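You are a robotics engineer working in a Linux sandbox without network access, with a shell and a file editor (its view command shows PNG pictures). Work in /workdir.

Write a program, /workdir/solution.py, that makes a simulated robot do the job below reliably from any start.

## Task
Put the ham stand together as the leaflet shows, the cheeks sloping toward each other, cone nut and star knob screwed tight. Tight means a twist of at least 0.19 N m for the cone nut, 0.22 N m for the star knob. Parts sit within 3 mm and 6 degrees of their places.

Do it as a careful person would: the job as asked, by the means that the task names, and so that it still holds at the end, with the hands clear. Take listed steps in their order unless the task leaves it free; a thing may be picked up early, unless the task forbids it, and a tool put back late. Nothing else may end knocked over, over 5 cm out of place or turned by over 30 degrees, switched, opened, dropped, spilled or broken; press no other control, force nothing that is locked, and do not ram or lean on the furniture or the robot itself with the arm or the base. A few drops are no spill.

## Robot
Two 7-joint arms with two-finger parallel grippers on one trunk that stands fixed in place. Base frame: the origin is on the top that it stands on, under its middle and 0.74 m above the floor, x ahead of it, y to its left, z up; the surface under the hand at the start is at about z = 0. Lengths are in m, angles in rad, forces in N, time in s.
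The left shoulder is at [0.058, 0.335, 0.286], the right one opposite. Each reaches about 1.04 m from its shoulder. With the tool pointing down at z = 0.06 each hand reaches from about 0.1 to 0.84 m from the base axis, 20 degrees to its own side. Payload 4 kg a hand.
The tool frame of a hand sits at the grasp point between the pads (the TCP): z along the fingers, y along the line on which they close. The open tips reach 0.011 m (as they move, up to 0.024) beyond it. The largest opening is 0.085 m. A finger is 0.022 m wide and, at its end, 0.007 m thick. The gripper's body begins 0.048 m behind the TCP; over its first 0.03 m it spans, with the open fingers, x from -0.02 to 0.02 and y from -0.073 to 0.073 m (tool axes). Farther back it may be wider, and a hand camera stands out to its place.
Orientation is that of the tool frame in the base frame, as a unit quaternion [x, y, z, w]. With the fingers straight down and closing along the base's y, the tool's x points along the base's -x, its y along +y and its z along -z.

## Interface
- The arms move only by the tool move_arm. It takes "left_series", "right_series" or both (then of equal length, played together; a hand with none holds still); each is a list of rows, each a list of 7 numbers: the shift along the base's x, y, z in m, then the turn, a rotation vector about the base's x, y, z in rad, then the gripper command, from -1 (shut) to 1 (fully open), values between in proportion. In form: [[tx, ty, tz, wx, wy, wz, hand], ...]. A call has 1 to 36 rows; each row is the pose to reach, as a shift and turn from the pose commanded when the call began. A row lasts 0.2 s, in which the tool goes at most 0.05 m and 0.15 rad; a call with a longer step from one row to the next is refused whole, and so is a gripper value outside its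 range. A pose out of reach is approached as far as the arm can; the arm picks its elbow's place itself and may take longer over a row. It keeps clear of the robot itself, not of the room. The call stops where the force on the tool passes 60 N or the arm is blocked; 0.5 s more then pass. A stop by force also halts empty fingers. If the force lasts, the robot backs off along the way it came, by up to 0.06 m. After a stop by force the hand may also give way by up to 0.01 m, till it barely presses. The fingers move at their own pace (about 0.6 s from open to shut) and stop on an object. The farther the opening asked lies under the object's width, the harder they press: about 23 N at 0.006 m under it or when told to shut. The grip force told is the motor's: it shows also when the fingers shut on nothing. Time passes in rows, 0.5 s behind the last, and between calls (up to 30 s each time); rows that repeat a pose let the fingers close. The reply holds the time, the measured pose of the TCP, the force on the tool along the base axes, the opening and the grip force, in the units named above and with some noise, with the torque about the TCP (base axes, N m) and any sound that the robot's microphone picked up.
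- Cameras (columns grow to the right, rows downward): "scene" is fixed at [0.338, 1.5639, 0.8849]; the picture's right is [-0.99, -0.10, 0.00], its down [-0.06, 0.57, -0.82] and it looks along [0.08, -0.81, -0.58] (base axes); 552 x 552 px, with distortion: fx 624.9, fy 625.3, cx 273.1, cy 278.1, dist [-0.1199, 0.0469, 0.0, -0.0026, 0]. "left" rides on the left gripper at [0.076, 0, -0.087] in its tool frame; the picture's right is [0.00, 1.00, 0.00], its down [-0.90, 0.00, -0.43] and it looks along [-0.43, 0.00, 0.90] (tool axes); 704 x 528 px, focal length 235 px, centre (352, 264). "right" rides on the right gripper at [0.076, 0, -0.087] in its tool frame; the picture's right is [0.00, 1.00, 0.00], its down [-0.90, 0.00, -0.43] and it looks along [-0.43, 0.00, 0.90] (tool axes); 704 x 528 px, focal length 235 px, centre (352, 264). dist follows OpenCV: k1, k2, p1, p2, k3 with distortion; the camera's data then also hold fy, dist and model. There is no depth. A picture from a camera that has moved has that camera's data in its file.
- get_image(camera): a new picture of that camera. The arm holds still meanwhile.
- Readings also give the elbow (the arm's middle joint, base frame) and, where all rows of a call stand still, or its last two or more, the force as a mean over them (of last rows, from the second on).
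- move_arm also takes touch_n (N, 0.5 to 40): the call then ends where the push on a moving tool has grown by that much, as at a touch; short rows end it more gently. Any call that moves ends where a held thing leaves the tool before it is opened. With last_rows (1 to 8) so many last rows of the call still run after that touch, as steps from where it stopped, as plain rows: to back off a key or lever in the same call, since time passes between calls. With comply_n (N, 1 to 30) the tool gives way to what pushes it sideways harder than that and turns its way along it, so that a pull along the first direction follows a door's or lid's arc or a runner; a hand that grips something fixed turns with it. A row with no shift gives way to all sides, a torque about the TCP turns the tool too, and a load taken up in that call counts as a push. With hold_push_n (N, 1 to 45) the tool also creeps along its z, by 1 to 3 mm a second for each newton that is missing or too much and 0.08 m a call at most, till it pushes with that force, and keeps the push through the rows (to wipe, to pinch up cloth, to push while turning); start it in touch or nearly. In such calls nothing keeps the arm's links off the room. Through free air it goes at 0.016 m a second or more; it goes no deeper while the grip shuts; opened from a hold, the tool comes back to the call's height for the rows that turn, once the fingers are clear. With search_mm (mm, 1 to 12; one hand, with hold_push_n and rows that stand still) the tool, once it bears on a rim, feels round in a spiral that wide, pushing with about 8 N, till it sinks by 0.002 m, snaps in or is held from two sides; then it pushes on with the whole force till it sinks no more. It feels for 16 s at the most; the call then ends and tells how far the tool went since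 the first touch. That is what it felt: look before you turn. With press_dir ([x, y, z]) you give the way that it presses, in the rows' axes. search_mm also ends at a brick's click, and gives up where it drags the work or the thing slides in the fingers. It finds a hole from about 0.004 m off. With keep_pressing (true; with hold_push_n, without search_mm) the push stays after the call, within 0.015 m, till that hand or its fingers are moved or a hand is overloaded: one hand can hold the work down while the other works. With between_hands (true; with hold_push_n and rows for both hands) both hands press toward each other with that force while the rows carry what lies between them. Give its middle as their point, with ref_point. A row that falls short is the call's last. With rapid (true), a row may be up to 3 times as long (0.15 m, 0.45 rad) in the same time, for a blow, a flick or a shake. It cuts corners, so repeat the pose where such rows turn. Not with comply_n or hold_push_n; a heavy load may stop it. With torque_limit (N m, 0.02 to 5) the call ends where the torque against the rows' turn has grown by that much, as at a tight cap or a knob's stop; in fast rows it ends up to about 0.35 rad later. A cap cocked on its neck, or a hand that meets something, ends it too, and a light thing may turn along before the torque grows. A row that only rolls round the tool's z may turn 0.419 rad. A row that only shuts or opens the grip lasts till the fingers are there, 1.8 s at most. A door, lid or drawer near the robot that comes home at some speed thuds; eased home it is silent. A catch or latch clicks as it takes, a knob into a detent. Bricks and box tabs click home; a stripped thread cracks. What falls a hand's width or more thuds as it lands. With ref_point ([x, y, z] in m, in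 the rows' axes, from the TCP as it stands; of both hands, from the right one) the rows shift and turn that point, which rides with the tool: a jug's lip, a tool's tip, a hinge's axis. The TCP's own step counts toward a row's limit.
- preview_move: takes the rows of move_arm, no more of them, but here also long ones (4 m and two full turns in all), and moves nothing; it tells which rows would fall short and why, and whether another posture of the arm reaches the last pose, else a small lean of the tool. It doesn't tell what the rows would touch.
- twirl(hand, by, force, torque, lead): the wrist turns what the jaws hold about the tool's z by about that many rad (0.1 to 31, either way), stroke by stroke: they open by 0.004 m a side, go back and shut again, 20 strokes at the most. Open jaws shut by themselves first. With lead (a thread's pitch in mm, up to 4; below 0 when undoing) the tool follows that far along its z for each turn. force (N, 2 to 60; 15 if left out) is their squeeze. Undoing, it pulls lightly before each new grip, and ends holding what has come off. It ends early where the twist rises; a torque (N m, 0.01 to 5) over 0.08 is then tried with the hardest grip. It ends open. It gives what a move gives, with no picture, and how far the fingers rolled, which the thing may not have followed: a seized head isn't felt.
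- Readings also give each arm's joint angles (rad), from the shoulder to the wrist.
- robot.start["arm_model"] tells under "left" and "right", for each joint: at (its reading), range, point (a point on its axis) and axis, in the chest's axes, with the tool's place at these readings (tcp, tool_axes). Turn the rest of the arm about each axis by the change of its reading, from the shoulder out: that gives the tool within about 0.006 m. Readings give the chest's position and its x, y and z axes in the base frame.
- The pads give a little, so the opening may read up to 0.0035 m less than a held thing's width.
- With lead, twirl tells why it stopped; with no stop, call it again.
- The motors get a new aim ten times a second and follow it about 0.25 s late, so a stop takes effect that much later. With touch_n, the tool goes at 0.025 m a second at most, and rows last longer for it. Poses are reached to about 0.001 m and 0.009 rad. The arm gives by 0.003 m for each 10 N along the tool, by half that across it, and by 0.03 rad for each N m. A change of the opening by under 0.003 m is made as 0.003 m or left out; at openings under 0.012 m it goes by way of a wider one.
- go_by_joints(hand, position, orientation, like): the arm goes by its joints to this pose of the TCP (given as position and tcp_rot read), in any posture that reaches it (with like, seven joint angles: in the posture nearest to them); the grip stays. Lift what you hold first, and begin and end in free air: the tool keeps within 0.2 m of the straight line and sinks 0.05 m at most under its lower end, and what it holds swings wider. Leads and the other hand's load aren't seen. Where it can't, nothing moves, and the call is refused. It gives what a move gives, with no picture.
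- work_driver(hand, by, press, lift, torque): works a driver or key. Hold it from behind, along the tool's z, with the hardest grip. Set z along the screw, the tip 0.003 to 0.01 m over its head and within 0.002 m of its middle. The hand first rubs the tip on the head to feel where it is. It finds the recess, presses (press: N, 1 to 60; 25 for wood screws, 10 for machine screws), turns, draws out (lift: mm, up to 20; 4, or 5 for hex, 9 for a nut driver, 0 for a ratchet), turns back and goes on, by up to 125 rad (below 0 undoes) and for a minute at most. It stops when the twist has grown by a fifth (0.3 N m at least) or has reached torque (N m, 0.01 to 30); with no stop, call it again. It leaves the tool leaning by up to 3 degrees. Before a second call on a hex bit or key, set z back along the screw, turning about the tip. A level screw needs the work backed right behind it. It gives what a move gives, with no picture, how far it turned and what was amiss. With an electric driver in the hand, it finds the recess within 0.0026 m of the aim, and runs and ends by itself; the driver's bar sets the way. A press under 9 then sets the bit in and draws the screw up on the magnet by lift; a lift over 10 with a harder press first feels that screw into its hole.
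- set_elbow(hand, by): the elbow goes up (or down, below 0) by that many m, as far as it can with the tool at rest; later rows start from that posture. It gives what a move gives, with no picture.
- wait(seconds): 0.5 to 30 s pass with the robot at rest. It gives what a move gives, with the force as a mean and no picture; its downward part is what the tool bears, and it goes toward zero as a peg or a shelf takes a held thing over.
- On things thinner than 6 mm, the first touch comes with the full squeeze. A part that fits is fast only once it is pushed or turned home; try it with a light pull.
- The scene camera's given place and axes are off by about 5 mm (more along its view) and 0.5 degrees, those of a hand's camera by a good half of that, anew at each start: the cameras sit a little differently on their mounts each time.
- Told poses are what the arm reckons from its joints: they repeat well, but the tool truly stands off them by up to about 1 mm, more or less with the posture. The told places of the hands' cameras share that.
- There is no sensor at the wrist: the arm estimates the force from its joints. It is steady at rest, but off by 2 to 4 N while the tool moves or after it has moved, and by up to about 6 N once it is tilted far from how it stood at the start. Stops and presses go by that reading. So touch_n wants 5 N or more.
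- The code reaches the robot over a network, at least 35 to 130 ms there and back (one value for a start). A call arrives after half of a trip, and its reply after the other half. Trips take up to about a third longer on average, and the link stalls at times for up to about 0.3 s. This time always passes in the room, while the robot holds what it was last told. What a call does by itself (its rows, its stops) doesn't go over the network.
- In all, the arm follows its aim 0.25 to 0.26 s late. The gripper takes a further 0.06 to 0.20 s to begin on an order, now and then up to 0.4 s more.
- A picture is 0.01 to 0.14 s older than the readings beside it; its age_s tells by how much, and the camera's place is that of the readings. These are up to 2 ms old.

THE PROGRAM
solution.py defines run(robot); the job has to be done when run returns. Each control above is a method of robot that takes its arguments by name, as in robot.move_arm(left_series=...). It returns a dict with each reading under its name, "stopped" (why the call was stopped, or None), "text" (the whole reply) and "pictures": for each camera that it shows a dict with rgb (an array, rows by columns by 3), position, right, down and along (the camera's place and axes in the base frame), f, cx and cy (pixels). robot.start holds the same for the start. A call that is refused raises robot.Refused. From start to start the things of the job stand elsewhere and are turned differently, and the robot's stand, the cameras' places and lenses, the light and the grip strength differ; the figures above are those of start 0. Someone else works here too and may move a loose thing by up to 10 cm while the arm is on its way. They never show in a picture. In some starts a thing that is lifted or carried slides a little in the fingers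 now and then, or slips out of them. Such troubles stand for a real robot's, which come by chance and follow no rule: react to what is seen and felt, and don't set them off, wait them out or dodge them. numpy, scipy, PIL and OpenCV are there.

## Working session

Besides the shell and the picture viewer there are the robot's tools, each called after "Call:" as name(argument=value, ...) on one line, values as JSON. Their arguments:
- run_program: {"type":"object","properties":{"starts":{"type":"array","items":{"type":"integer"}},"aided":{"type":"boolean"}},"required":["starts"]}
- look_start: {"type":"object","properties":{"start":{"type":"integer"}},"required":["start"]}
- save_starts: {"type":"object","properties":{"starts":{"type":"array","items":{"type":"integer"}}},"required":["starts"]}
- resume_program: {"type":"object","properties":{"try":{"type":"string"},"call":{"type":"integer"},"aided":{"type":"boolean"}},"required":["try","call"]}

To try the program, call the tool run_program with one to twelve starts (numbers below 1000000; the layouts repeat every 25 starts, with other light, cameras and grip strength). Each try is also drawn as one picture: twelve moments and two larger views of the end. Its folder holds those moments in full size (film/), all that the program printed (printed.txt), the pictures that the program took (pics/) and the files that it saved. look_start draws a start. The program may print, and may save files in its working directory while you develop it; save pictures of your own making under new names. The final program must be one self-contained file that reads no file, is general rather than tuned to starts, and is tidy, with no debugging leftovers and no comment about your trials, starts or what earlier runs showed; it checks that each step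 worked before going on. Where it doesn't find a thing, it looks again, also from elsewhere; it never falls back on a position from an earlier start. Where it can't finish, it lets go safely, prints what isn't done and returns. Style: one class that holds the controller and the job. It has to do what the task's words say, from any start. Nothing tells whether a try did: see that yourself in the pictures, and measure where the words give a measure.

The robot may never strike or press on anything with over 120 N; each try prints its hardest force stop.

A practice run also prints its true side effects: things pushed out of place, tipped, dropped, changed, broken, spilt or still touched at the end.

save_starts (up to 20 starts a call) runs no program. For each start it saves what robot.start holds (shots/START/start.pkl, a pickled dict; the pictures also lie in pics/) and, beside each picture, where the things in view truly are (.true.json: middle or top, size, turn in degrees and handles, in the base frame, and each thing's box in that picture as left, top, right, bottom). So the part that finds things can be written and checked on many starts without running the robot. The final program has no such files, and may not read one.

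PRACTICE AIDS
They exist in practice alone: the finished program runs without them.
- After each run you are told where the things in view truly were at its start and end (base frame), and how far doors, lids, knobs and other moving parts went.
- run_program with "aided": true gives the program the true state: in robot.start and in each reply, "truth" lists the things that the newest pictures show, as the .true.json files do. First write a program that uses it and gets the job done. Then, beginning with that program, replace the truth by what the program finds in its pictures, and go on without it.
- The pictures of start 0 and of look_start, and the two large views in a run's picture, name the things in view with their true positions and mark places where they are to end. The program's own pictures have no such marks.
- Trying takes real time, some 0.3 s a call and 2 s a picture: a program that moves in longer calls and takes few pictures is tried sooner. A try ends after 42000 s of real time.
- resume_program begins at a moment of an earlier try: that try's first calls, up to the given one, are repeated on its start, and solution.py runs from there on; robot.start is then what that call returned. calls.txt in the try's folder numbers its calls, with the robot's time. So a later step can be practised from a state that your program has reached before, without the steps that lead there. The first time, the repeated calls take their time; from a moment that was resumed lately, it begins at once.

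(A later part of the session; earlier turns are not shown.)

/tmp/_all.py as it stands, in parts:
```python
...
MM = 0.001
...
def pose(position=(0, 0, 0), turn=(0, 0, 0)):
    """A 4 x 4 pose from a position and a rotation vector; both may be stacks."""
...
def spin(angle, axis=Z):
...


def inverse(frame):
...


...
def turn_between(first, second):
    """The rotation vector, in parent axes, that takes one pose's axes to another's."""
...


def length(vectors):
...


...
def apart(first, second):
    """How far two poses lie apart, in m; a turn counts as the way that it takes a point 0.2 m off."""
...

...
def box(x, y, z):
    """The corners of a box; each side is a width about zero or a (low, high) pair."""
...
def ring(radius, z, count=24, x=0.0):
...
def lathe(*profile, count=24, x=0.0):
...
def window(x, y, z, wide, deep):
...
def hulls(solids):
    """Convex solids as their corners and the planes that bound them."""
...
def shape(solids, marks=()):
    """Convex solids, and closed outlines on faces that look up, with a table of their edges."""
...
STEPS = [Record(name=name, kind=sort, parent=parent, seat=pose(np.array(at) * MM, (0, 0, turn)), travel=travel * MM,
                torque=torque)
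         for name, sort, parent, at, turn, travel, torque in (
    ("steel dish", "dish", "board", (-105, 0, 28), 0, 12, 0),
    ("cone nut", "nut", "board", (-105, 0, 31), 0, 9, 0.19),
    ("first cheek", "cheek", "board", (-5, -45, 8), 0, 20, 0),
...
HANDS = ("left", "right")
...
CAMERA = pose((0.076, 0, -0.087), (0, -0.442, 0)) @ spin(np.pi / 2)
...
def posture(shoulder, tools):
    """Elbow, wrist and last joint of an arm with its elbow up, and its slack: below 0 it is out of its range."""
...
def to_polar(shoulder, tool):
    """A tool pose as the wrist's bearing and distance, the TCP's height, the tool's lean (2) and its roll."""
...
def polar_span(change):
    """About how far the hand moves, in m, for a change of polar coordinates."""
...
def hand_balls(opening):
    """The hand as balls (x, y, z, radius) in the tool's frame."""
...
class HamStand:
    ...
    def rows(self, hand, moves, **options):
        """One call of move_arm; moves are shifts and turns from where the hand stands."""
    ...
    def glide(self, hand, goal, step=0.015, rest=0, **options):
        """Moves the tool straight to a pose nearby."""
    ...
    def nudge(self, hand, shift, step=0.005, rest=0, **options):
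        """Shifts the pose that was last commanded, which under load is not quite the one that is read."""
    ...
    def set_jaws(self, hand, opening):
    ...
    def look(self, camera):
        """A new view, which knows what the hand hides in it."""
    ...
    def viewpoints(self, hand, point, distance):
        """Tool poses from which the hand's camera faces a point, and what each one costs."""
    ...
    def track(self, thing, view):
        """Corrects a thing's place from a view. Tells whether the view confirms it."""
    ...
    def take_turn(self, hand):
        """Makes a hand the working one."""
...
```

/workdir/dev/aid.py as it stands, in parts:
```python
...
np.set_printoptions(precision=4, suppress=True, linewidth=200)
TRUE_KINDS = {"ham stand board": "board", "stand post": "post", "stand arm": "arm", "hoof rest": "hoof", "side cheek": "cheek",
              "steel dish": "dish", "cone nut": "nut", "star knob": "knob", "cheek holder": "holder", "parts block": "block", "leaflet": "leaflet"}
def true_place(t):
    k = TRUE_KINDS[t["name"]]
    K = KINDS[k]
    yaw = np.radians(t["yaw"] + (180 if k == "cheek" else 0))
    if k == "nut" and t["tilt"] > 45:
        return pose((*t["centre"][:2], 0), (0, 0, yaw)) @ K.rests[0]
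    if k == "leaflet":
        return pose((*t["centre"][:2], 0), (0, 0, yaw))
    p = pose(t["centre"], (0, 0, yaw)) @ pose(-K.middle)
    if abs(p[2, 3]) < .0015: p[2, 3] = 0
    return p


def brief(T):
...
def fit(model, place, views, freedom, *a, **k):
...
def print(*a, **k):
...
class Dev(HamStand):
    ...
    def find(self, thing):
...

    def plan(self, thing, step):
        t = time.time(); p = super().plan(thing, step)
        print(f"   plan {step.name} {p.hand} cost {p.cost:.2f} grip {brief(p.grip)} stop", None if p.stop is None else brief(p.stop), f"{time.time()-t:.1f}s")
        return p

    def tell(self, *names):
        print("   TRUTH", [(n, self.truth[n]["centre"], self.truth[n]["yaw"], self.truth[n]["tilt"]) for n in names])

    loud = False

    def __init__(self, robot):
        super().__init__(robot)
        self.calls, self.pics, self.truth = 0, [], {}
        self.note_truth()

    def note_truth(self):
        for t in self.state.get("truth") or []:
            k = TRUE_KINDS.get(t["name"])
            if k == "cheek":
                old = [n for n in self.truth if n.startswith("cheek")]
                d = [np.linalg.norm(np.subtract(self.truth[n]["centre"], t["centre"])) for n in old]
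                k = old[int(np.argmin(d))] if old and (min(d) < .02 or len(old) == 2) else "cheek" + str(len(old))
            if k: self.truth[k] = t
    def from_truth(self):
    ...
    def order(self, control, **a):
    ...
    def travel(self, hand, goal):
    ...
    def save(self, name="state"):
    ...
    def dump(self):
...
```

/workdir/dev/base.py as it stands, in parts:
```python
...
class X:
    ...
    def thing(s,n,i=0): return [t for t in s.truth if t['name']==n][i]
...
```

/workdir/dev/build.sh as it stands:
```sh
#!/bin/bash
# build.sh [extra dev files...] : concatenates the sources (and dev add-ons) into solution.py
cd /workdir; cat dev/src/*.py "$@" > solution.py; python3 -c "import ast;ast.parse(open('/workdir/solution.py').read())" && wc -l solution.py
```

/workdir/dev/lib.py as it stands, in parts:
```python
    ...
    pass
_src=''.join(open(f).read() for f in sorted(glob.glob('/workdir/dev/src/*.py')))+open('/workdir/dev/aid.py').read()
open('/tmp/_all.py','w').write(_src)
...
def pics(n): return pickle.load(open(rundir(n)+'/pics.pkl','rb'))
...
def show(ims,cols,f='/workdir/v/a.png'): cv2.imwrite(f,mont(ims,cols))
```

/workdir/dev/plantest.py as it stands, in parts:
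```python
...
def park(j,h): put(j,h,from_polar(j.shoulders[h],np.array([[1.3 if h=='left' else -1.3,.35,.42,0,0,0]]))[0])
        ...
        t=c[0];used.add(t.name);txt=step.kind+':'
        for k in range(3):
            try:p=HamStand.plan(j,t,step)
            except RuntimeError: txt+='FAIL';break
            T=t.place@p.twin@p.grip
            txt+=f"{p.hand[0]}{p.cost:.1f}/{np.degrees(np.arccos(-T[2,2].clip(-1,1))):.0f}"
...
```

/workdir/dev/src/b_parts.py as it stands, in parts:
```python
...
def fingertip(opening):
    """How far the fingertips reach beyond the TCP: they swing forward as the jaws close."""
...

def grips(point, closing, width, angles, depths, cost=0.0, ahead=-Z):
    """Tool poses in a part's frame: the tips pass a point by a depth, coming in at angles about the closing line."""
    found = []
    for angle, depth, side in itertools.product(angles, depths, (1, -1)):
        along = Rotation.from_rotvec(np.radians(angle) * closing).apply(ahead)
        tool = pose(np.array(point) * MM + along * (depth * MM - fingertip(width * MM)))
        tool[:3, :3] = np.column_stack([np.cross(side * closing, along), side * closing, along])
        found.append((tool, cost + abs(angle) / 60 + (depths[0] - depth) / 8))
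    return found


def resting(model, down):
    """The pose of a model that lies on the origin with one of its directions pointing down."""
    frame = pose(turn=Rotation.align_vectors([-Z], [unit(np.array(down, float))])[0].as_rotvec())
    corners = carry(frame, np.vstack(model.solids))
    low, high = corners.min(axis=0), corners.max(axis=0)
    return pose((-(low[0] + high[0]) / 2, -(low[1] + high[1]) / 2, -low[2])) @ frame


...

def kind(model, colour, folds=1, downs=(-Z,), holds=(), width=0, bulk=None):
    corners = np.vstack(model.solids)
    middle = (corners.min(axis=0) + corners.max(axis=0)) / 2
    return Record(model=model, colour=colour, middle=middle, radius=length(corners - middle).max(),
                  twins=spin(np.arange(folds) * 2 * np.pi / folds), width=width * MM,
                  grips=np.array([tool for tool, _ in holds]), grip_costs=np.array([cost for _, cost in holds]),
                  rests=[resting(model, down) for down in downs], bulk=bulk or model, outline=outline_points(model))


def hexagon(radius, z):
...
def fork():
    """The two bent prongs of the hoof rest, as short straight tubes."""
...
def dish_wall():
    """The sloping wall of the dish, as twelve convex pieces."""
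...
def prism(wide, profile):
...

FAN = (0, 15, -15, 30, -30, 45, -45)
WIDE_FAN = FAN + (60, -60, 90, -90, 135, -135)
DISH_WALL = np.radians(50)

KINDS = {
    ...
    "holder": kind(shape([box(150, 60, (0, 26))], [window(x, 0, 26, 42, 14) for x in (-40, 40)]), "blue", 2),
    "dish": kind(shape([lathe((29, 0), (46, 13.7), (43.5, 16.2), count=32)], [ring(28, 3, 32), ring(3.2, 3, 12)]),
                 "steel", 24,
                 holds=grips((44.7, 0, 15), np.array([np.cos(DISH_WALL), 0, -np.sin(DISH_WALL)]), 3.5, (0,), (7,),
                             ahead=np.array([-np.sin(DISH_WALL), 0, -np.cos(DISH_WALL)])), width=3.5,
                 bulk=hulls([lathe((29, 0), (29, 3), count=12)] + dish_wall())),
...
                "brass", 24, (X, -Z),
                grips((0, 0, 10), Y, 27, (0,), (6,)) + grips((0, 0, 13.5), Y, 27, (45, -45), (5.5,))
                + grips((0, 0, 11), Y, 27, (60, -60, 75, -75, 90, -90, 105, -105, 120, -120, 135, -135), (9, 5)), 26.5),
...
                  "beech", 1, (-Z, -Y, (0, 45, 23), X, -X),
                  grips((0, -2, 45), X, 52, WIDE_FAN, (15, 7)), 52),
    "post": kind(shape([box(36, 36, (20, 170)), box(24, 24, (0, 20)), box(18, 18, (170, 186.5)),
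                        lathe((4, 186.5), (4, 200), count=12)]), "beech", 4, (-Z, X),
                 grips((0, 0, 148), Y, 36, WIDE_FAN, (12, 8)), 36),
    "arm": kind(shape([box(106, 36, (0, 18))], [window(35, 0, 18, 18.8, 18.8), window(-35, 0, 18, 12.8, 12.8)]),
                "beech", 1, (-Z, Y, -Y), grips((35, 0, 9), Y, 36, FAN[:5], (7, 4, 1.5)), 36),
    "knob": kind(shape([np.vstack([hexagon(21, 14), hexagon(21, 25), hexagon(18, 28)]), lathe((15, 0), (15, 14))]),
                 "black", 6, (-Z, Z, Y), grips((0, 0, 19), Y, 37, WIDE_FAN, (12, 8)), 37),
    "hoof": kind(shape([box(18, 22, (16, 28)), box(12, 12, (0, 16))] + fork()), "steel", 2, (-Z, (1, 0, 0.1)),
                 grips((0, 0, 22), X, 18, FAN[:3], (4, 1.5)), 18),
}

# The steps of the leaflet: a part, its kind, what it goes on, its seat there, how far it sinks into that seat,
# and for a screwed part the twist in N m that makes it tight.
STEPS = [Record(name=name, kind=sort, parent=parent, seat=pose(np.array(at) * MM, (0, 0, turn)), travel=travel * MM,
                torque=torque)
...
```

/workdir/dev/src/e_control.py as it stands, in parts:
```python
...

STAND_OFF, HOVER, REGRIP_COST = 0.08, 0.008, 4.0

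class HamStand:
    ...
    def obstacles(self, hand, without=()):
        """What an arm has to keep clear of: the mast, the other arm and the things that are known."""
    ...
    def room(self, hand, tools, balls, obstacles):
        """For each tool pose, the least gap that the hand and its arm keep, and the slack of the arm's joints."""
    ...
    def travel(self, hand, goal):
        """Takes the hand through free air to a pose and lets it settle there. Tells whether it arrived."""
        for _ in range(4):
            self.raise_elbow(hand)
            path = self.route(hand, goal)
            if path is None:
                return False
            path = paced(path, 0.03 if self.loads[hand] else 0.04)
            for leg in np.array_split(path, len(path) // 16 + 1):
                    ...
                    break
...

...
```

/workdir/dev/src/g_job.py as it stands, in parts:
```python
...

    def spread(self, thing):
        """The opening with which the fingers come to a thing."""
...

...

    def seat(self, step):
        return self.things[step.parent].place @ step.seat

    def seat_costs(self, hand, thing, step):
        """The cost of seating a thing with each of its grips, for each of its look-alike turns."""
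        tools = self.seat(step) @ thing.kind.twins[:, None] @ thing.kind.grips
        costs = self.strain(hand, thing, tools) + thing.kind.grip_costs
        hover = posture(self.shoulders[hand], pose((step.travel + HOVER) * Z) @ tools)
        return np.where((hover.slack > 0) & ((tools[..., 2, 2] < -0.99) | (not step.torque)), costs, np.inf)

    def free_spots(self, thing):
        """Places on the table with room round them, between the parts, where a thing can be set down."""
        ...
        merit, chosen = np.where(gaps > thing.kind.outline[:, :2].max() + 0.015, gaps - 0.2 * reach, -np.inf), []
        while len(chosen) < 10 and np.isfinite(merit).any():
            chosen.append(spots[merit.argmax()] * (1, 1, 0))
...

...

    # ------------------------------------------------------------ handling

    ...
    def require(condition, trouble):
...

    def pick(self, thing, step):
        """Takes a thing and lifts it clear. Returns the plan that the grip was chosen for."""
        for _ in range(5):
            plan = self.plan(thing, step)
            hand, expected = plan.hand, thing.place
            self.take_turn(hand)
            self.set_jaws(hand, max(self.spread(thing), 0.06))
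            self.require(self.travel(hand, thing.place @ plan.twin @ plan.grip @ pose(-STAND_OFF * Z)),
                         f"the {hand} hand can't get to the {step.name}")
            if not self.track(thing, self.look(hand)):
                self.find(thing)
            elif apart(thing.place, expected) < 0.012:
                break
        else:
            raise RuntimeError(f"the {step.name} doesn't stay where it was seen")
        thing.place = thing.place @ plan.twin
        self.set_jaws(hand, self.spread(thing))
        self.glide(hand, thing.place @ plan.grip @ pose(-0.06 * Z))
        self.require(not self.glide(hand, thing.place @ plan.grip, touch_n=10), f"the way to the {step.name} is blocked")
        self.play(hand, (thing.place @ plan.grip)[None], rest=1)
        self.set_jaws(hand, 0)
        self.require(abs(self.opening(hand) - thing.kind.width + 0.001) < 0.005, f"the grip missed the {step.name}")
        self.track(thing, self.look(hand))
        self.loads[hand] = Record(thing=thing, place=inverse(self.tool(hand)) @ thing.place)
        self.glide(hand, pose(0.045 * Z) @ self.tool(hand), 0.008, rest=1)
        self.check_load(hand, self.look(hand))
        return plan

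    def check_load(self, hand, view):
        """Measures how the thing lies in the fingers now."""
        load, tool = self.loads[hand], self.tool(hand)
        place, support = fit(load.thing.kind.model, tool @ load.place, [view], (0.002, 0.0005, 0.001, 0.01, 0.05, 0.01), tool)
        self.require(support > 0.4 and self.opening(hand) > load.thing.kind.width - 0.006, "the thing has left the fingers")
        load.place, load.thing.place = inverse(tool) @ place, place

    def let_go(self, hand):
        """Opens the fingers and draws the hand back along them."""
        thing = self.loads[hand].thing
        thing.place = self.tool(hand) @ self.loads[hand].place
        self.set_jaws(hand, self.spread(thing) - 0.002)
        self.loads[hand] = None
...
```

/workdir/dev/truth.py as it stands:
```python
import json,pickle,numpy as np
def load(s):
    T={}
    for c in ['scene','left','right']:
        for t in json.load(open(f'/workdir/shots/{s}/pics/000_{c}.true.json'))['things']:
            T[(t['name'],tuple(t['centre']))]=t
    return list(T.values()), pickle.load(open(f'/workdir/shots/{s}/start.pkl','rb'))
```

View /workdir/v/a.png

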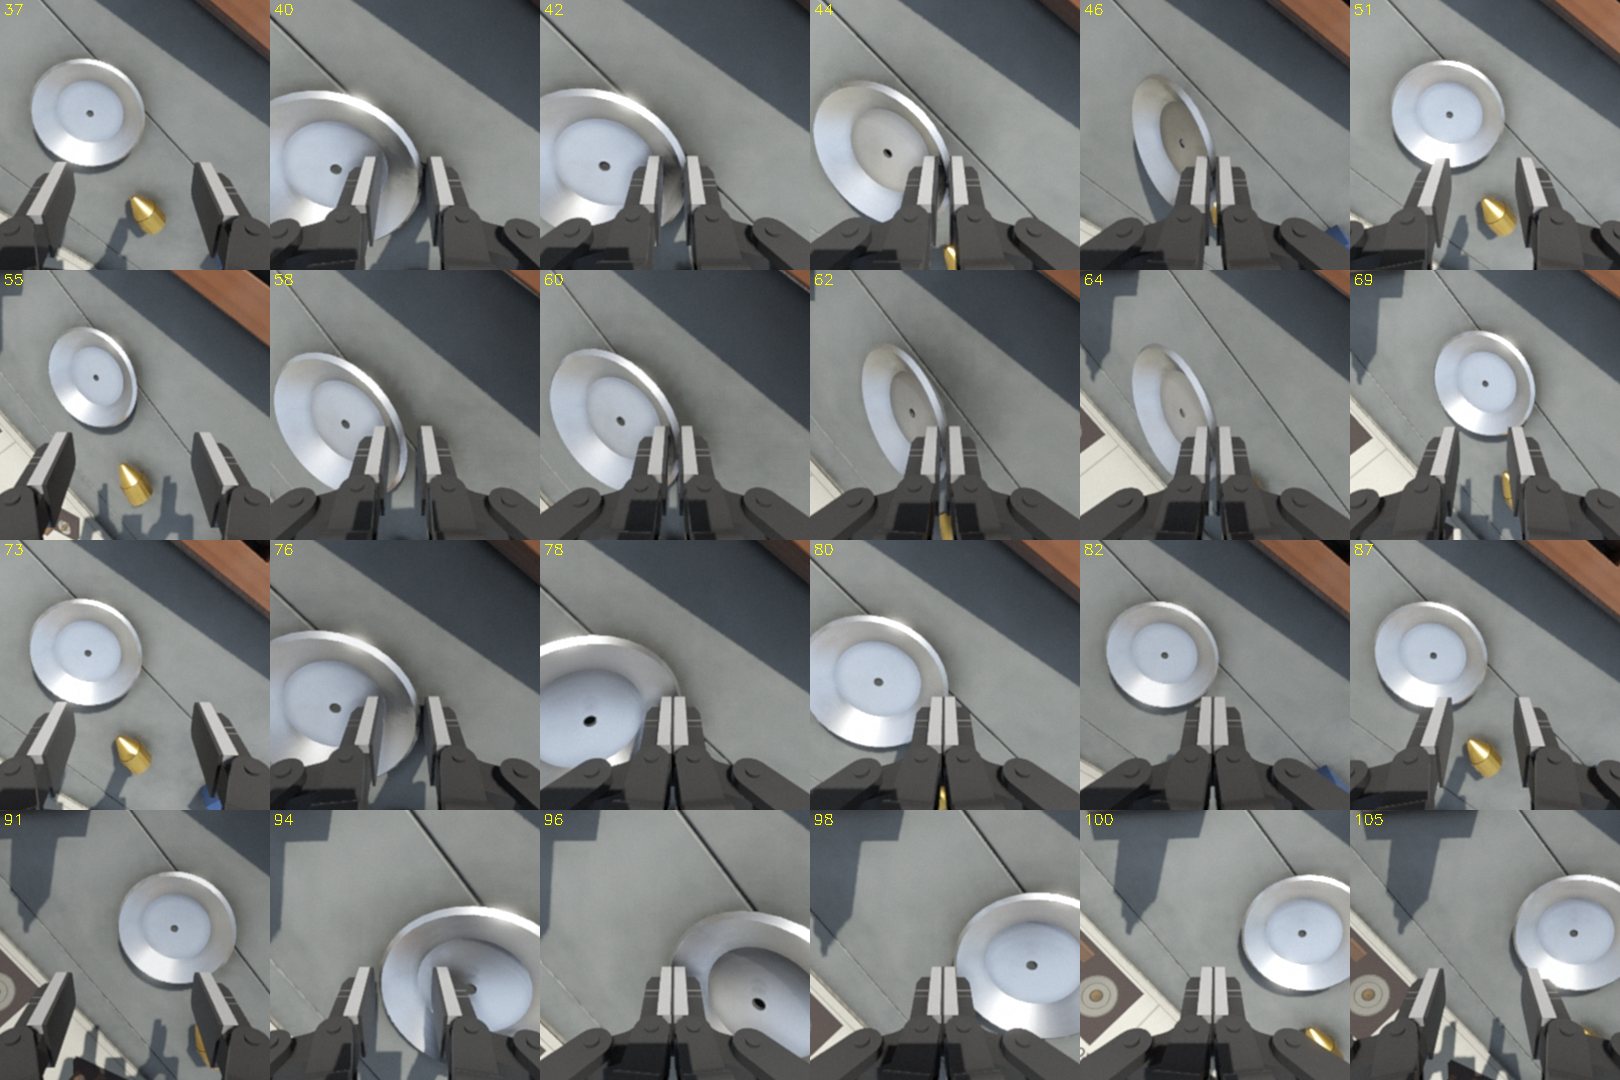

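```bash
cd /workdir; python3 - <<'EOF'
p='/workdir/dev/src/b_parts.py';s=open(p).read()
i=s.index("def grips(");j=s.index("def resting(")
s=s[:i]+'''def grips(point, closing, width, angles, depths, cost=0.0, ahead=-Z, play=18):
    """Grips in a part's frame: the tips pass a point by a depth, coming in at angles about the closing line."""
    found = []
    for angle, depth, side in itertools.product(angles, depths, (1, -1)):
        along = Rotation.from_rotvec(np.radians(angle) * closing).apply(ahead)
        tool = pose(np.array(point) * MM + along * (depth * MM - fingertip(width * MM)))
        tool[:3, :3] = np.column_stack([np.cross(side * closing, along), side * closing, along])
        found.append(Record(tool=tool, held=tool, width=width * MM, opening=(width + play) * MM,
                            cost=cost + abs(angle) / 60 + (depths[0] - depth) / 8))
    return found


def dish_grips():
    """Pinches on the wall of the dish. One that is steeper than the wall lets the dish swing into line as it rises."""
    def pinch(point, lean, depth, play):
        axes = spin(np.radians(lean), Y)[:3, :3]
        return grips(point, axes[:, 0], 3.5, (0,), (depth,), ahead=-axes[:, 2], play=play)

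    found = []
    for point, lean, play, overlap, cost in (((40.5, 0, 7.5), 25, 11.5, 11, 0), ((40, 0, 9.3), 38, 9, 9, 0.3),
                                             ((39.3, 0, 10.5), 50, 7, 7, 0.3)):
        for grip, held in zip(pinch(point, lean, 0, play), pinch((44.7, 0, 15), 50, overlap, play)):
            found.append(Record(**{**vars(grip), "held": held.tool, "cost": cost}))
    return found


'''+s[j:]
s=s.replace("holds=(), width=0, bulk=None","holds=(), bulk=None").replace("width=width * MM,\n                  grips=np.array([tool for tool, _ in holds]), grip_costs=np.array([cost for _, cost in holds]),","grips=holds,")
i=s.index("FAN = (0");j=s.index("KINDS = {")
s=s[:i]+'''FAN = (0, 15, -15, 30, -30, 45, -45)
WIDE_FAN = FAN + (60, -60, 90, -90, 120, -120, 135, -135)

'''+s[j:]
i=s.index('    "dish": kind(');j=s.index("# The steps of the leaflet")
s=s[:i]+'''    "dish": kind(shape([lathe((29, 0), (46, 13.7), (43.5, 16.2), count=32)], [ring(28, 3, 32), ring(3.2, 3, 12)]),
                 "steel", 24, holds=dish_grips(), bulk=hulls([lathe((29, 0), (29, 3), count=12)] + dish_wall())),
    "nut": kind(shape([lathe((13.2, 0), (13.2, 20), count=16), lathe((11.8, 20), (2.4, 40), count=16)]),
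                "brass", 24, (-Z, X),
                grips((0, 0, 10), Y, 26.5, (0,), (6,)) + grips((0, 0, 13), Y, 26.5, (45, 135), (5,), play=14)
                + grips((0, 0, 11), Y, 26.5, (60, 75, 90, 105, 120), (5,), play=14)
                + grips((0, 0, 20), Z, 40, (0,), (6, 3), 1.5, -X, 12)),
    "cheek": kind(shape([prism(52, [(-16, 20), (16, 20), (16, 34), (-7, 78), (-16, 78)]), box(40, (-9, 3), (0, 20))]),
                  "beech", 1, (-Z, -Y, (0, 44, 23), X, -X),
                  grips((0, -3, 45), X, 52, WIDE_FAN, (15, 7))
                  + grips((0, 0, 28), Y, 32, FAN + (60, -60, 90, -90), (5, 0), 0.7, play=14)),
    "post": kind(shape([box(36, 36, (20, 170)), box(24, 24, (0, 20)), box(18, 18, (170, 186.5)),
                        lathe((4, 186.5), (4, 200), count=12)]), "beech", 4, (-Z, X),
                 grips((0, 0, 148), Y, 36, WIDE_FAN, (12, 8))),
    "arm": kind(shape([box(106, 36, (0, 18))], [window(35, 0, 18, 18.6, 18.6), window(-35, 0, 18, 12.6, 12.6)]),
                "beech", 1, (-Z, Y, -Y),
                grips((35, 0, 9), Y, 36, FAN[:5], (7, 4, 1.5)) + grips((-5, 0, 9), Z, 18, (0, 180), (10,), 1, Y)),
    "knob": kind(shape([np.vstack([hexagon(21, 14), hexagon(21, 25), hexagon(18, 28)]), lathe((15, 0), (15, 14))]),
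                 "black", 6, (-Z, Z, Y),
                 grips((0, 0, 19), Y, 37, FAN + (135, -135), (12, 8))
                 + grips((0, 0, 17), X, 42, (45, -45, 135, -135), (8,), 1)),
    "hoof": kind(shape([box(18, 22, (16, 28)), box(12, 12, (0, 16))] + fork()), "steel", 2, (-Z, (1, 0, 0.1)),
                 grips((0, 0, 22), X, 18, FAN[:3], (4, 1.5)) + grips((0, 0, 66), Y, 62, WIDE_FAN, (9, 2), 1.5)),
}

'''+s[j:]
open(p,'w').write(s)

p='/workdir/dev/src/g_job.py';s=open(p).read()
i=s.index("    def spread(");j=s.index("    def seat(")
s=s[:i]+'''    def strain(self, hand, thing, tools, opening):
        """What it costs to have the hand open round a thing at these poses; infinite where it can't be."""
        costs = np.full(tools.shape[:-2], np.inf)
        able = (tools[..., 2, 3] - 0.1 * tools[..., 2, 2] > 0.05) & (posture(self.shoulders[hand], tools).slack > 0)
        both = np.stack([tools[able], tools[able] @ pose(-STAND_OFF * Z)])
        gaps, slack = self.room(hand, both, hand_balls(opening), self.obstacles(hand, [thing.name]))
        strain = 2 * (1 - slack).clip(0) ** 2 + 150 * (0.008 - gaps).clip(0) + 0.5 * (hand not in self.calibrated)
        costs[able] = np.where((gaps > 0.0003) & (slack > 0), strain, np.inf).max(axis=0)
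        return costs

    def grip_costs(self, hand, thing, places, putting=False):
        """For each place, look-alike turn and grip of a thing, the cost of taking it there or of putting it there."""
        grips = thing.kind.grips
        tools = np.array([grip.held if putting else grip.tool for grip in grips])
        tools = pose(0.004 * putting * Z) @ places[..., None, None, :, :] @ thing.kind.twins[:, None] @ tools
        openings = np.array([grip.width + RELEASE if putting else grip.opening for grip in grips])
        costs = np.zeros(tools.shape[:-2])
        for opening in set(openings):
            costs[..., openings == opening] = self.strain(hand, thing, tools[..., openings == opening, :, :], opening)
        return costs

'''+s[j:]
i=s.index("    def seat_costs(");j=s.index("    def free_spots(")
s=s[:i]+'''    def seat_costs(self, hand, thing, step):
        """The cost of seating a thing with each of its grips. A screwed part has to be held from straight above."""
        seats = np.array([pose(height * Z) @ self.seat(step) for height in (-0.002, step.travel + HOVER)])
        costs = self.grip_costs(hand, thing, seats, True).max(axis=0).min(axis=0)
        return costs + [np.inf if step.torque and grip.held[2, 2] > -0.99 else grip.cost for grip in thing.kind.grips]

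'''+s[j:]
s=s.replace("while len(chosen) < 10 and","while len(chosen) < 8 and")
i=s.index("    def plan(");j=s.index("    # ------------------------------------------------------------ handling")
s=s[:i]+'''    def plan(self, thing, step):
        """The best hand and grip for a thing: straight to its seat, or else by way of stops on the table."""
        kind = thing.kind
        picks = np.array([self.grip_costs(hand, thing, thing.place) for hand in HANDS])
        onward = seats = np.array([self.seat_costs(hand, thing, step) for hand in HANDS])
        if (picks + seats[:, None]).min() > REGRIP_COST:
            turns = spin(np.arange(12) * np.pi / 6)
            stops = np.array([pose(spot) @ turn @ rest for spot in self.free_spots(thing) for rest in kind.rests
                              for turn in turns[:1 if len(kind.twins) >= 12 and rest[2, 2] > 0.99 else 12]])
            puts, takes = (np.array([self.grip_costs(hand, thing, stops, putting).min(axis=1) for hand in HANDS])
                           for putting in (True, False))
            puts += REGRIP_COST + 0.3 * np.array([grip.cost for grip in kind.grips])
            for _ in range(3):
                by_stop = puts + (takes + onward[:, None]).min(axis=(0, 2))[:, None]
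                onward = np.minimum(seats, by_stop.min(axis=1))
        costs = picks + onward[:, None]
        self.require(np.isfinite(costs.min()), f"no hand can take the {step.name} to its place")
        hand, twin, grip = np.unravel_index(costs.argmin(), costs.shape)
        stop = stops[by_stop[hand, :, grip].argmin()] if onward[hand, grip] < seats[hand, grip] else None
        return Record(cost=costs.min(), hand=HANDS[hand], twin=kind.twins[twin], grip=kind.grips[grip], stop=stop)

'''+s[j:]
open(p,'w').write(s)
p='/workdir/dev/src/e_control.py';s=open(p).read()
s=s.replace("STAND_OFF, HOVER, REGRIP_COST = 0.08, 0.008, 4.0","STAND_OFF, HOVER, RELEASE, REGRIP_COST = 0.08, 0.008, 0.009, 4.0")
open(p,'w').write(s)
p='/workdir/dev/plantest.py';s=open(p).read()
s=s.replace("p.twin@p.grip","p.twin@p.grip.tool").replace("range(3)","range(4)")
open(p,'w').write(s)
p='/workdir/dev/aid.py';s=open(p).read()
s=s.replace("brief(p.grip)","brief(p.grip.tool)").replace("@ K.rests[0]","@ K.rests[1]")
open(p,'w').write(s)
EOF
python3 dev/plantest.py
```

```text
0 dish:l2.2/50 nut:l10.4/15>l5.9/45>l0.7/0 cheek:l0.9/30 cheek:l0.3/15 post:l0.1/0 arm:l1.0/15 knob:l4.3/30>l0.0/0 hoof:l1.6/0 16s
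1 dish:r3.3/38 nut:r6.1/30>r0.7/0 cheek:r0.0/0 cheek:r0.0/0 post:r0.0/0 arm:r0.8/0 knob:r4.9/30>r0.0/0 hoof:r1.8/15 14s
2 dish:r2.4/38 nut:r11.2/15>r5.9/45>r0.7/0 cheek:r2.2/30 cheek:r0.3/0 post:r0.0/0 arm:r0.4/0 knob:? hoof:r1.1/15 9s
3 dish:r2.4/38 nut:r7.2/45>r0.7/0 cheek:r2.2/30 cheek:r4.3/15>r0.0/0 post:r0.0/0 arm:r0.4/0 knob:r0.0/0 hoof:r0.8/0 7s
4 dish:r2.2/50 nut:r10.4/0>r5.9/45>r0.7/0 cheek:r0.0/0 cheek:r0.2/15 post:r0.0/0 arm:r0.4/0 knob:r4.2/15>r0.0/0 hoof:r1.8/15 20s
5 dish:r2.4/50 nut:r5.9/45>r0.7/0 cheek:r0.0/0 cheek:r0.2/0 post:r0.0/0 arm:r0.4/0 knob:r0.9/0 hoof:r1.8/15 4s
6 dish:r2.2/50 nut:r10.4/0>r6.0/45>r0.7/0 cheek:r1.6/15 cheek:r0.6/30 post:r0.0/0 arm:r0.8/0 knob:r0.0/0 hoof:r1.1/15 12s
7 dish:r2.2/50 nut:FAIL cheek:r0.5/30 cheek:r0.0/0 post:r0.0/0 arm:r0.4/0 knob:r0.0/0 hoof:r1.7/0 4s
8 dish:r2.2/50 nut:r10.3/0>r5.9/45>r0.7/0 cheek:r0.5/30 cheek:r0.0/0 post:r0.0/0 arm:r0.4/0 knob:r0.0/0 hoof:r1.9/15 8s
9 dish:r2.4/38 nut:l7.6/45>r0.7/0 cheek:r2.6/30 cheek:r0.0/0 post:r0.2/15 arm:r5.4/15>r1.0/15 knob:FAIL hoof:r1.4/0 13s
10 dish:r2.2/50 nut:r10.6/30>r5.9/45>r0.7/0 cheek:r0.0/0 cheek:r0.0/0 post:r0.5/30 arm:r0.4/0 knob:r0.0/0 hoof:r1.8/15 8s
11 dish:r2.4/38 nut:FAIL cheek:r0.4/15 cheek:r2.2/30 post:r0.0/0 arm:r0.5/0 knob:r0.2/0 hoof:r1.8/15 4s
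12 dish:r2.2/50 nut:r5.9/45>r0.7/0 cheek:r0.5/30 cheek:r0.1/0 post:r0.0/0 arm:r0.4/0 knob:r0.0/0 hoof:r1.6/0 5s
13 dish:r2.4/38 nut:r10.7/15>r5.9/45>r0.7/0 cheek:r0.5/30 cheek:r0.0/0 post:r0.0/0 arm:r0.4/0 knob:r0.0/0 hoof:r1.8/15 9s
14 dish:r2.2/50 nut:r7.0/30>r0.7/0 cheek:r3.4/30 cheek:r2.6/30 post:r0.0/0 arm:r0.4/0 knob:r0.5/0 hoof:r1.9/15 4s
15 dish:r2.4/38 nut:r11.1/15>r5.9/45>r0.7/0 cheek:FAIL cheek:FAIL post:r0.0/0 arm:r0.4/0 knob:r0.0/0 hoof:r1.1/15 16s
16 dish:r2.2/50 nut:r10.5/15>r5.9/45>r0.7/0 cheek:r0.0/0 cheek:r0.4/15 post:r0.2/15 arm:r2.4/15 knob:r0.5/0 hoof:r0.8/0 10s
17 dish:r2.2/50 nut:r10.4/0>r5.9/45>r0.7/0 cheek:r0.0/0 cheek:r0.0/0 post:r0.0/0 arm:r0.6/0 knob:r0.0/0 hoof:r1.1/15 11s
18 dish:r2.2/50 nut:r11.2/0>r5.9/45>r0.7/0 cheek:r0.0/0 cheek:r0.0/0 post:r0.0/0 arm:r0.4/0 knob:r0.3/0 hoof:r1.5/0 10s
19 dish:r2.2/50 nut:r7.5/30>r1.4/0 cheek:r0.0/0 cheek:r1.1/30 post:r0.0/0 arm:r1.8/15 knob:r0.0/0 hoof:r1.1/15 7s
20 dish:r2.2/50 nut:r11.0/45>r6.0/45>r0.7/0 cheek:r0.2/15 cheek:r0.0/0 post:r0.0/0 arm:r0.4/0 knob:r1.0/0 hoof:r1.1/15 12s
21 dish:r2.2/50 nut:r10.3/0>r5.9/45>r0.7/0 cheek:r0.0/0 cheek:r0.5/30 post:r0.0/0 arm:r0.6/0 knob:r0.0/0 hoof:r1.0/0 8s
22 dish:r2.2/50 nut:r12.8/30>r5.9/45>r0.7/0 cheek:r0.0/0 cheek:r1.4/45 post:r0.0/0 arm:r1.0/0 knob:r0.0/0 hoof:r1.9/15 8s
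23 dish:r2.2/50 nut:r10.3/0>r5.9/45>r0.7/0 cheek:r2.4/30 cheek:r0.0/0 post:r0.0/0 arm:r0.4/0 knob:r0.3/0 hoof:r1.9/15 10s
24 dish:l2.2/50 nut:l10.3/0>l5.9/45>l0.7/0 cheek:l0.2/15 cheek:l0.2/15 post:l0.5/30 arm:l2.0/30 knob:l4.5/15>l0.3/0 hoof:r6.2/15>l0.5/0 24s
```

```bash
cd /workdir; python3 - <<'EOF'
p='/workdir/dev/src/g_job.py';s=open(p).read()
i=s.index("    def pick(")
s=s[:i]+'''    def pick(self, thing, step):
        """Takes a thing and lifts it clear. Returns the plan that the grip was chosen for."""
        for _ in range(5):
            plan = self.plan(thing, step)
            hand, grip, expected = plan.hand, plan.grip, thing.place
            self.take_turn(hand)
            self.set_jaws(hand, max(grip.opening, 0.06))
            self.require(self.travel(hand, thing.place @ plan.twin @ grip.tool @ pose(-STAND_OFF * Z)),
                         f"the {hand} hand can't get to the {step.name}")
            if not self.track(thing, self.look(hand)):
                self.find(thing)
            elif apart(thing.place, expected) < 0.012:
                break
        else:
            raise RuntimeError(f"the {step.name} doesn't stay where it was seen")
        thing.place = thing.place @ plan.twin
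        tool = thing.place @ grip.tool
        self.set_jaws(hand, grip.opening)
        self.glide(hand, tool @ pose(-0.06 * Z))
        self.require(not self.glide(hand, tool, touch_n=10), f"the way to the {step.name} is blocked")
        self.set_jaws(hand, 0)
        self.require(abs(self.opening(hand) - grip.width) < 0.005, f"the grip missed the {step.name}")
        self.loads[hand] = Record(thing=thing, grip=grip, place=inverse(grip.held))
        self.glide(hand, pose(0.045 * Z) @ tool, 0.008, rest=1)
        self.check_load(hand, self.look(hand))
        return plan

    def check_load(self, hand, view):
        """Measures how the thing lies in the fingers now."""
        load, tool = self.loads[hand], self.tool(hand)
        place, support = fit(load.thing.kind.model, tool @ load.place, [view], (0.003, 0.001, 0.003, 0.02, 0.05, 0.02), tool)
        self.require(support > 0.4 and self.opening(hand) > load.grip.width - 0.003, "the thing has left the fingers")
        load.place, load.thing.place = inverse(tool) @ place, place

    def let_go(self, hand):
        """Opens the fingers and draws the hand back along them."""
        load = self.loads[hand]
        load.thing.place = self.tool(hand) @ load.place
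        self.set_jaws(hand, load.grip.width + RELEASE)
        self.loads[hand] = None
        self.glide(hand, self.tool(hand) @ pose(-STAND_OFF * Z), 0.01, rest=1)

    def best_twin(self, hand, place):
        """Among the look-alike turns of a place, the one at which the carried thing is put down most easily."""
        load = self.loads[hand]
        places = place @ load.thing.kind.twins
        tools = pose(0.004 * Z) @ places @ inverse(load.place)
        costs = self.strain(hand, load.thing, tools, load.grip.width + RELEASE).clip(None, 100)
        polar = np.array([to_polar(self.shoulders[hand], tool) for tool in (self.tool(hand), *tools)])
        return load.thing.kind.twins[np.argmin(costs + 0.5 * polar_span(polar[1:] - polar[0]))]

    def set_down(self, hand, stop):
        """Stands the carried thing on the table."""
        load, stop = self.loads[hand], stop @ self.best_twin(hand, stop)
        self.require(self.travel(hand, pose(0.03 * Z) @ stop @ inverse(load.place)), "the way to a free spot is blocked")
        self.check_load(hand, self.look(hand))
        self.glide(hand, pose(0.006 * Z) @ stop @ inverse(load.place))
        self.nudge(hand, -0.009 * Z, 0.001, touch_n=5)
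        self.let_go(hand)

    def line_up(self, hand, step):
        """Brings the carried thing right over its seat, seeing both in one picture. Returns the seat."""
        load, parent = self.loads[hand], self.things[step.parent]
        twin, lift = self.best_twin(hand, self.seat(step)), pose((step.travel + HOVER) * Z)
        self.require(self.travel(hand, pose(0.03 * Z) @ lift @ self.seat(step) @ twin @ inverse(load.place)),
                     f"the {step.name} can't be carried to its place")
        for _ in range(4):
            view = self.look(hand)
            self.check_load(hand, view)
            self.require(self.track(parent, view), f"the {step.parent} isn't where it was")
            seat = self.seat(step) @ twin
            if len(load.thing.kind.twins) >= 12:
                seat = seat @ spin(turn_between(seat, load.thing.place)[2])
            off = inverse(lift @ seat) @ load.thing.place
            if length(off[:3, 3] * (1, 1, 0.2)) < 0.0006 and length(turn_between(np.eye(4), off)) < 0.012:
                break
            self.glide(hand, lift @ seat @ inverse(load.place), 0.008, rest=1)
        return seat
'''
open(p,'w').write(s)
EOF
cat > dev/x1.py <<'EOF'


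def run(robot):
    j = Dev(robot); Dev.trace = True
    try:
        j.from_truth()
        hand = "left" if j.things["board"].place[1, 3] > 0 else "right"
        j.take_turn(hand); j.from_truth()
        for step, n in zip(STEPS, ["dish", "nut", "cheek0", "cheek1", "post", "arm", "knob", "hoof"]):
            t = j.things[n]; print("=====", n, j.calls); j.save(n)
            while True:
                p = j.pick(t, step); j.tell(n); hand = p.hand
                if p.stop is None: break
                j.set_down(hand, p.stop); j.track(t, j.look(hand)); j.tell(n)
            seat = j.line_up(hand, step); j.tell(n, step.parent)
            def depth(): d = inverse(seat) @ j.tool(hand) @ j.loads[hand].place; print("depth", brief(d)); return d[2, 3]
            j.nudge(hand, -(step.travel + HOVER + 0.003) * Z, 0.002, touch_n=6)
            d = depth()
            if step.torque:
                j.look(hand); j.tell(n)
                j.set_jaws(hand, j.loads[hand].grip.width + .009); j.look(hand); j.tell(n)
                for k in range(4):
                    j.order("twirl", hand=hand, by=12, lead=1.0, force=20, torque=0.28)
                    j.look(hand); j.tell(n, "board"); depth()
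                    if "twist" in j.state["text"]: break
            elif n != "dish":
                if d > step.travel - .003:
                    j.rows(hand, np.zeros((4, 6)), hold_push_n=12, search_mm=3, press_dir=[0, 0, -1]); depth()
                j.rows(hand, np.zeros((10, 6)), hold_push_n=30, press_dir=[0, 0, -1]); depth()
                j.look(hand); j.tell(n)
                j.nudge(hand, .006 * Z, rest=2, touch_n=20); depth()
            j.let_go(hand); t.place = seat
            j.track(t, j.look(hand)); j.tell(n, "board"); print("RESULT", brief(inverse(seat) @ t.place))
    finally:
        j.dump()
EOF
dev/build.sh dev/aid.py dev/x1.py
```

```text
1077 solution.py
```

Call:
run_program(starts=[12], aided=true)

```text
start 12: the program crashed; ended at 161 s after 83 calls; force stops 0; side effects: none; picture: runs/015_start12/film.png
truly, at the start (base frame, m): ham stand board middle [0.505, -0.326, 0.02], turned 133.0 degrees; stand post middle [0.32, 0.096, 0.1], turned 45.0 degrees; stand arm middle [0.661, -0.257, 0.009], turned -168.0 degrees; hoof rest middle [0.199, -0.081, 0.049], turned 161.0 degrees; side cheek middle [0.819, -0.545, 0.039], turned 99.0 degrees; side cheek middle [0.399, -0.423, 0.039], turned -63.0 degrees; steel dish middle [0.775, -0.454, 0.008], turned 129.0 degrees; cone nut middle [0.502, -0.603, 0.014], turned 45.0 degrees; star knob middle [0.385, -0.008, 0.014], turned -102.0 degrees; leaflet middle [0.257, -0.567, 0.133], turned 135.0 degrees; parts block middle [0.251, -0.099, 0.013], turned 161.0 degrees; cheek holder middle [0.686, -0.615, 0.013], turned 135.0 degrees
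truly, at the end (base frame, m): ham stand board middle [0.505, -0.326, 0.02], turned 133.0 degrees; stand post middle [0.32, 0.096, 0.1], turned 45.0 degrees; stand arm middle [0.661, -0.257, 0.009], turned -168.0 degrees; hoof rest middle [0.199, -0.081, 0.049], turned 161.0 degrees; side cheek middle [0.819, -0.545, 0.039], turned 99.0 degrees; side cheek middle [0.399, -0.423, 0.039], turned -63.0 degrees; steel dish middle [0.577, -0.403, 0.036], turned 118.0 degrees; cone nut middle [0.491, -0.531, 0.02], turned -113.0 degrees; star knob middle [0.385, -0.008, 0.014], turned -102.0 degrees; cheek holder middle [0.686, -0.615, 0.013], turned 135.0 degrees; leaflet middle [0.257, -0.567, 0.133], turned 135.0 degrees
Traceback (most recent call last):
  File "solution.py", line 1056, in run
    j.set_down(hand, p.stop); j.track(t, j.look(hand)); j.tell(n)
    ~~~~~~~~~~^^^^^^^^^^^^^^
  File "solution.py", line 898, in set_down
    self.check_load(hand, self.look(hand))
    ~~~~~~~~~~~~~~~^^^^^^^^^^^^^^^^^^^^^^^
  File "solution.py", line 874, in check_load
    self.require(support > 0.4 and self.opening(hand) > load.grip.width - 0.003, "the thing has left the fingers")
    ~~~~~~~~~~~~^^^^^^^^^^^^^^^^^^^^^^^^^^^^^^^^^^^^^^^^^^^^^^^^^^^^^^^^^^^^^^^^^^^^^^^^^^^^^^^^^^^^^^^^^^^^^^^^^^
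  File "solution.py", line 841, in require
    raise RuntimeError(trouble)
RuntimeError: the thing has left the fingers
```

```bash
cd /workdir; cat runs/015*/log.txt | tail -n +7 | grep -v "travel right True" | grep -v "touch_n': 10" | sed 's/ d \[.*//; s/the force on the tool changed by as much as was asked; the commanded pose is now the measured one/TOUCH/' | cut -c1-380
```

```text
     fit#0 board 0.84 [ 0.5059 -0.3263 -0.002 ] z[0. 0. 1.] yaw 132.80
===== dish 34
   plan steel dish right cost 2.21 grip [0.0578 0.     0.026 ] z[-0.766  0.    -0.643] yaw 90.00 stop None 0.0s
     fit#1 dish 0.73 [ 0.7745 -0.4543 -0.0016] z[-0.005 -0.001  1.   ] yaw 129.00
     fit#2 dish 0.62 [ 0.7738 -0.4543  0.044 ] z[-0.043  0.012  0.999] yaw 129.40
   TRUTH [('dish', [0.773, -0.453, 0.054], 129.0, 3)]
     fit#3 dish 0.63 [ 0.5781 -0.4021  0.0756] z[0.003 0.002 1.   ] yaw 117.92
     fit#4 board 0.91 [ 0.5064 -0.3261 -0.002 ] z[-0.003 -0.006  1.   ] yaw 132.80
     fit#5 dish 0.64 [ 0.5768 -0.4035  0.0457] z[-0.004 -0.006  1.   ] yaw 117.84
     fit#6 board 0.90 [ 0.5062 -0.3264 -0.0022] z[-0.008 -0.007  1.   ] yaw 132.83
     fit#7 dish 0.63 [ 0.5781 -0.4036  0.0456] z[-0.005 -0.007  1.   ] yaw 117.88
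     fit#8 board 0.90 [ 0.5063 -0.3261 -0.0015] z[-0.009 -0.009  1.   ] yaw 132.83
     fit#9 dish 0.64 [ 0.5772 -0.4033  0.0465] z[-0.013 -0.009  1.   ] yaw 117.84
     fit#10 board 0.89 [ 0.5062 -0.326  -0.0016] z[-0.011 -0.011  1.   ] yaw 132.83
   TRUTH [('dish', [0.577, -0.403, 0.056], 118.0, 0), ('board', [0.505, -0.326, 0.02], 133.0, 0)]
  [60] move_arm {'touch_n': 6} t 111.4 [0.5507, -0.353, 0.0538] F [-1.5, -0.4, 3.6] T [0.09, -0.1, -0.08] w 0.0052 26.1 
depth [ 0.      0.0001 -0.0001] z[ 0.008 -0.005  1.   ] yaw -0.09
     fit#11 dish 0.72 [ 0.5766 -0.4026  0.0264] z[-0.008 -0.004  1.   ] yaw 117.84
   TRUTH [('dish', [0.577, -0.403, 0.036], 118.0, 0), ('board', [0.505, -0.326, 0.02], 133.0, 0)]
RESULT [0.0009 0.0003 0.0001] z[ 0.004 -0.006  1.   ] yaw 0.00
===== nut 63
   plan cone nut right cost 5.91 grip [0.0133 0.     0.0263] z[-0.707  0.    -0.707] yaw 0.00 stop [ 0.5  -0.55  0.  ] z[0. 0. 1.] yaw 0.00 6.9s
     fit#12 nut 0.71 [ 0.4882 -0.6173  0.0121] z[0.71  0.704 0.   ] yaw 45.80
     fit#13 nut 0.89 [ 0.4889 -0.6167  0.0582] z[ 0.715  0.699 -0.014] yaw 55.30
   TRUTH [('nut', [0.503, -0.603, 0.058], 121.0, 91)]
  [81] move_arm {} t 159.6 [0.5002, -0.5638, 0.0605] F [0.9, -1.4, 1.8] T [-0.21, 0.2, 0.12] w 0.0 20.7 heard: thud | stopped in row 14 (right hand): the held thing left the tool; the commanded pose is now the measured one
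     fit#14 nut 0.26 [ 0.4996 -0.5504  0.0288] z[ 0.006 -0.001  1.   ] yaw -89.79
```

```bash
cd /workdir; tail -8 runs/015*/calls.txt; grep travel runs/015*/log.txt | tail -3; ls runs/015*/film; cat > /tmp/t.py <<'EOF'
import sys;sys.path.insert(0,'/workdir/dev')
from lib import *
P=pics(15)
ims=[]
for p in P[-3:]:
    im=cv2.resize(np.ascontiguousarray(p['rgb'][200:400,252:452,::-1]),(500,500),interpolation=cv2.INTER_CUBIC);cv2.putText(im,str(p['call']),(3,14),0,.5,(0,255,255));ims.append(im)
show(ims,3)
EOF
rm -f v/a.png; python3 /tmp/t.py
```

```text
76 149.0 s move_arm
77 150.2 s move_arm
78 152.6 s move_arm
79 152.7 s get_image
80 156.4 s move_arm
81 159.6 s move_arm
82 160.6 s move_arm
83 160.7 s get_image
  [52] travel right True [ 0.5509 -0.3522  0.1029] z[ 0.334 -0.662 -0.671] yaw -152.29 [0.305, 0.77, -0.192, 1.918, 1.29, 1.03, 2.147] slack 1.78 cpu 4.7
  [72] travel right True [ 0.5465 -0.5585  0.0831] z[-0.5   -0.5   -0.707] yaw -135.00 [-0.016, 1.122, 0.241, 1.021, 0.405, 1.506, -2.306] slack 1.21 cpu 9.1
  [82] travel right True [ 0.5001 -0.5633  0.0561] z[ 0.001  0.716 -0.698] yaw -90.03 [-0.963, 1.182, -0.375, 1.063, -0.229, 1.492, -0.777] slack 1.68 cpu 8.4
00_0s.png
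01_12s.png
02_27s.png
03_47s.png
04_60s.png
05_73s.png
06_85s.png
07_96s.png
08_108s.png
09_132s.png
10_149s.png
11_161s.png
```

View /workdir/v/a.png

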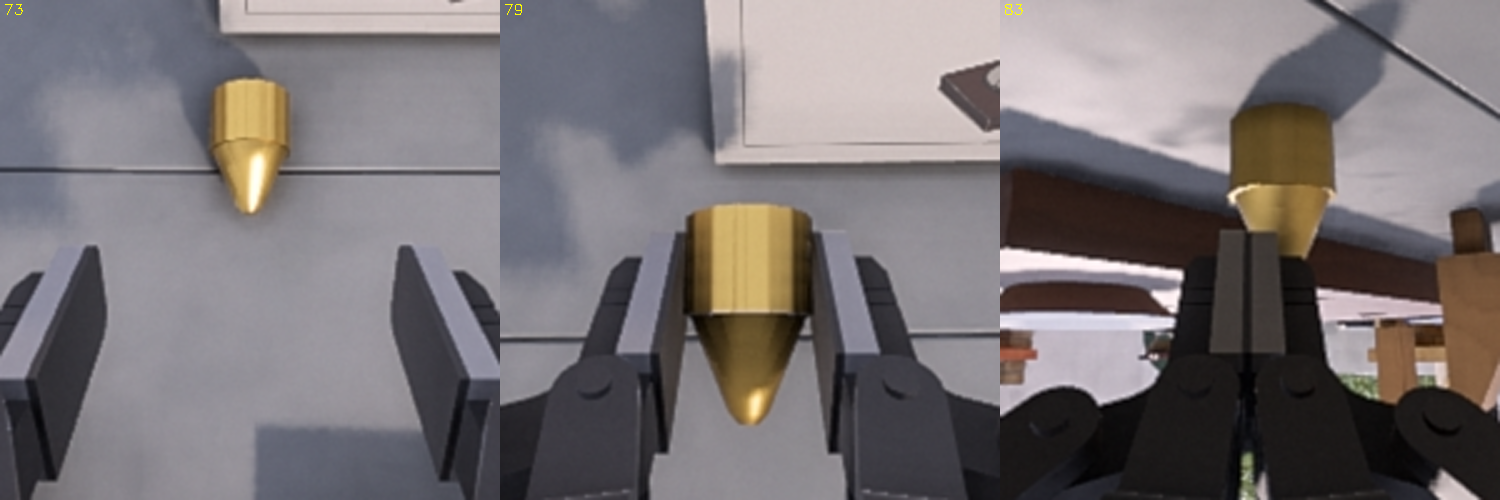

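```bash
cd /workdir
cat > dev/x2.py <<'EOF'


def run(robot):
    j = Dev(robot)
    try:
        for c, p in robot.start["pictures"].items():
            j.pics.append(dict(p, camera=c, truth=j.state["truth"], call=0, state={k: v for k, v in j.state.items() if k.startswith(("left_", "right_"))}))
        board = true_place(j.truth["board"])
        j.things["slab"] = Record(name="slab", place=np.eye(4), kind=Record(bulk=hulls([box((150, 1200), 2400, (0, 270))])))
        hand = "left" if board[1, 3] > 0 else "right"
        j.park(HANDS[hand == "left"])
        del j.things["slab"]
        for k in range(6):
            point = board[:3, 3] + 0.27 * spin(k * np.pi / 3)[:3, 0]
            tools, costs = j.viewpoints(hand, point, 0.46)
            eyes = tools @ CAMERA
            costs += 3 * (1 + eyes[:, 2, 2]) + 0.15 * length(turn_between(j.tool(hand), tools)) + np.where(tools[:, 2, 3] < .32, 9 * (.32 - tools[:, 2, 3]) + 1, 0)
            T = tools[costs.argmin()].copy(); T[2, 3] = max(T[2, 3], .32)
            j.things["slab"] = Record(name="slab", place=np.eye(4), kind=Record(bulk=hulls([box((150, 1200), 2400, (0, 270))])))
            if j.travel(hand, T): j.look(hand)
            del j.things["slab"]
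        j.look("scene")
    finally:
        j.dump()
EOF
dev/build.sh dev/aid.py dev/x2.py
```

```text
1066 solution.py
```

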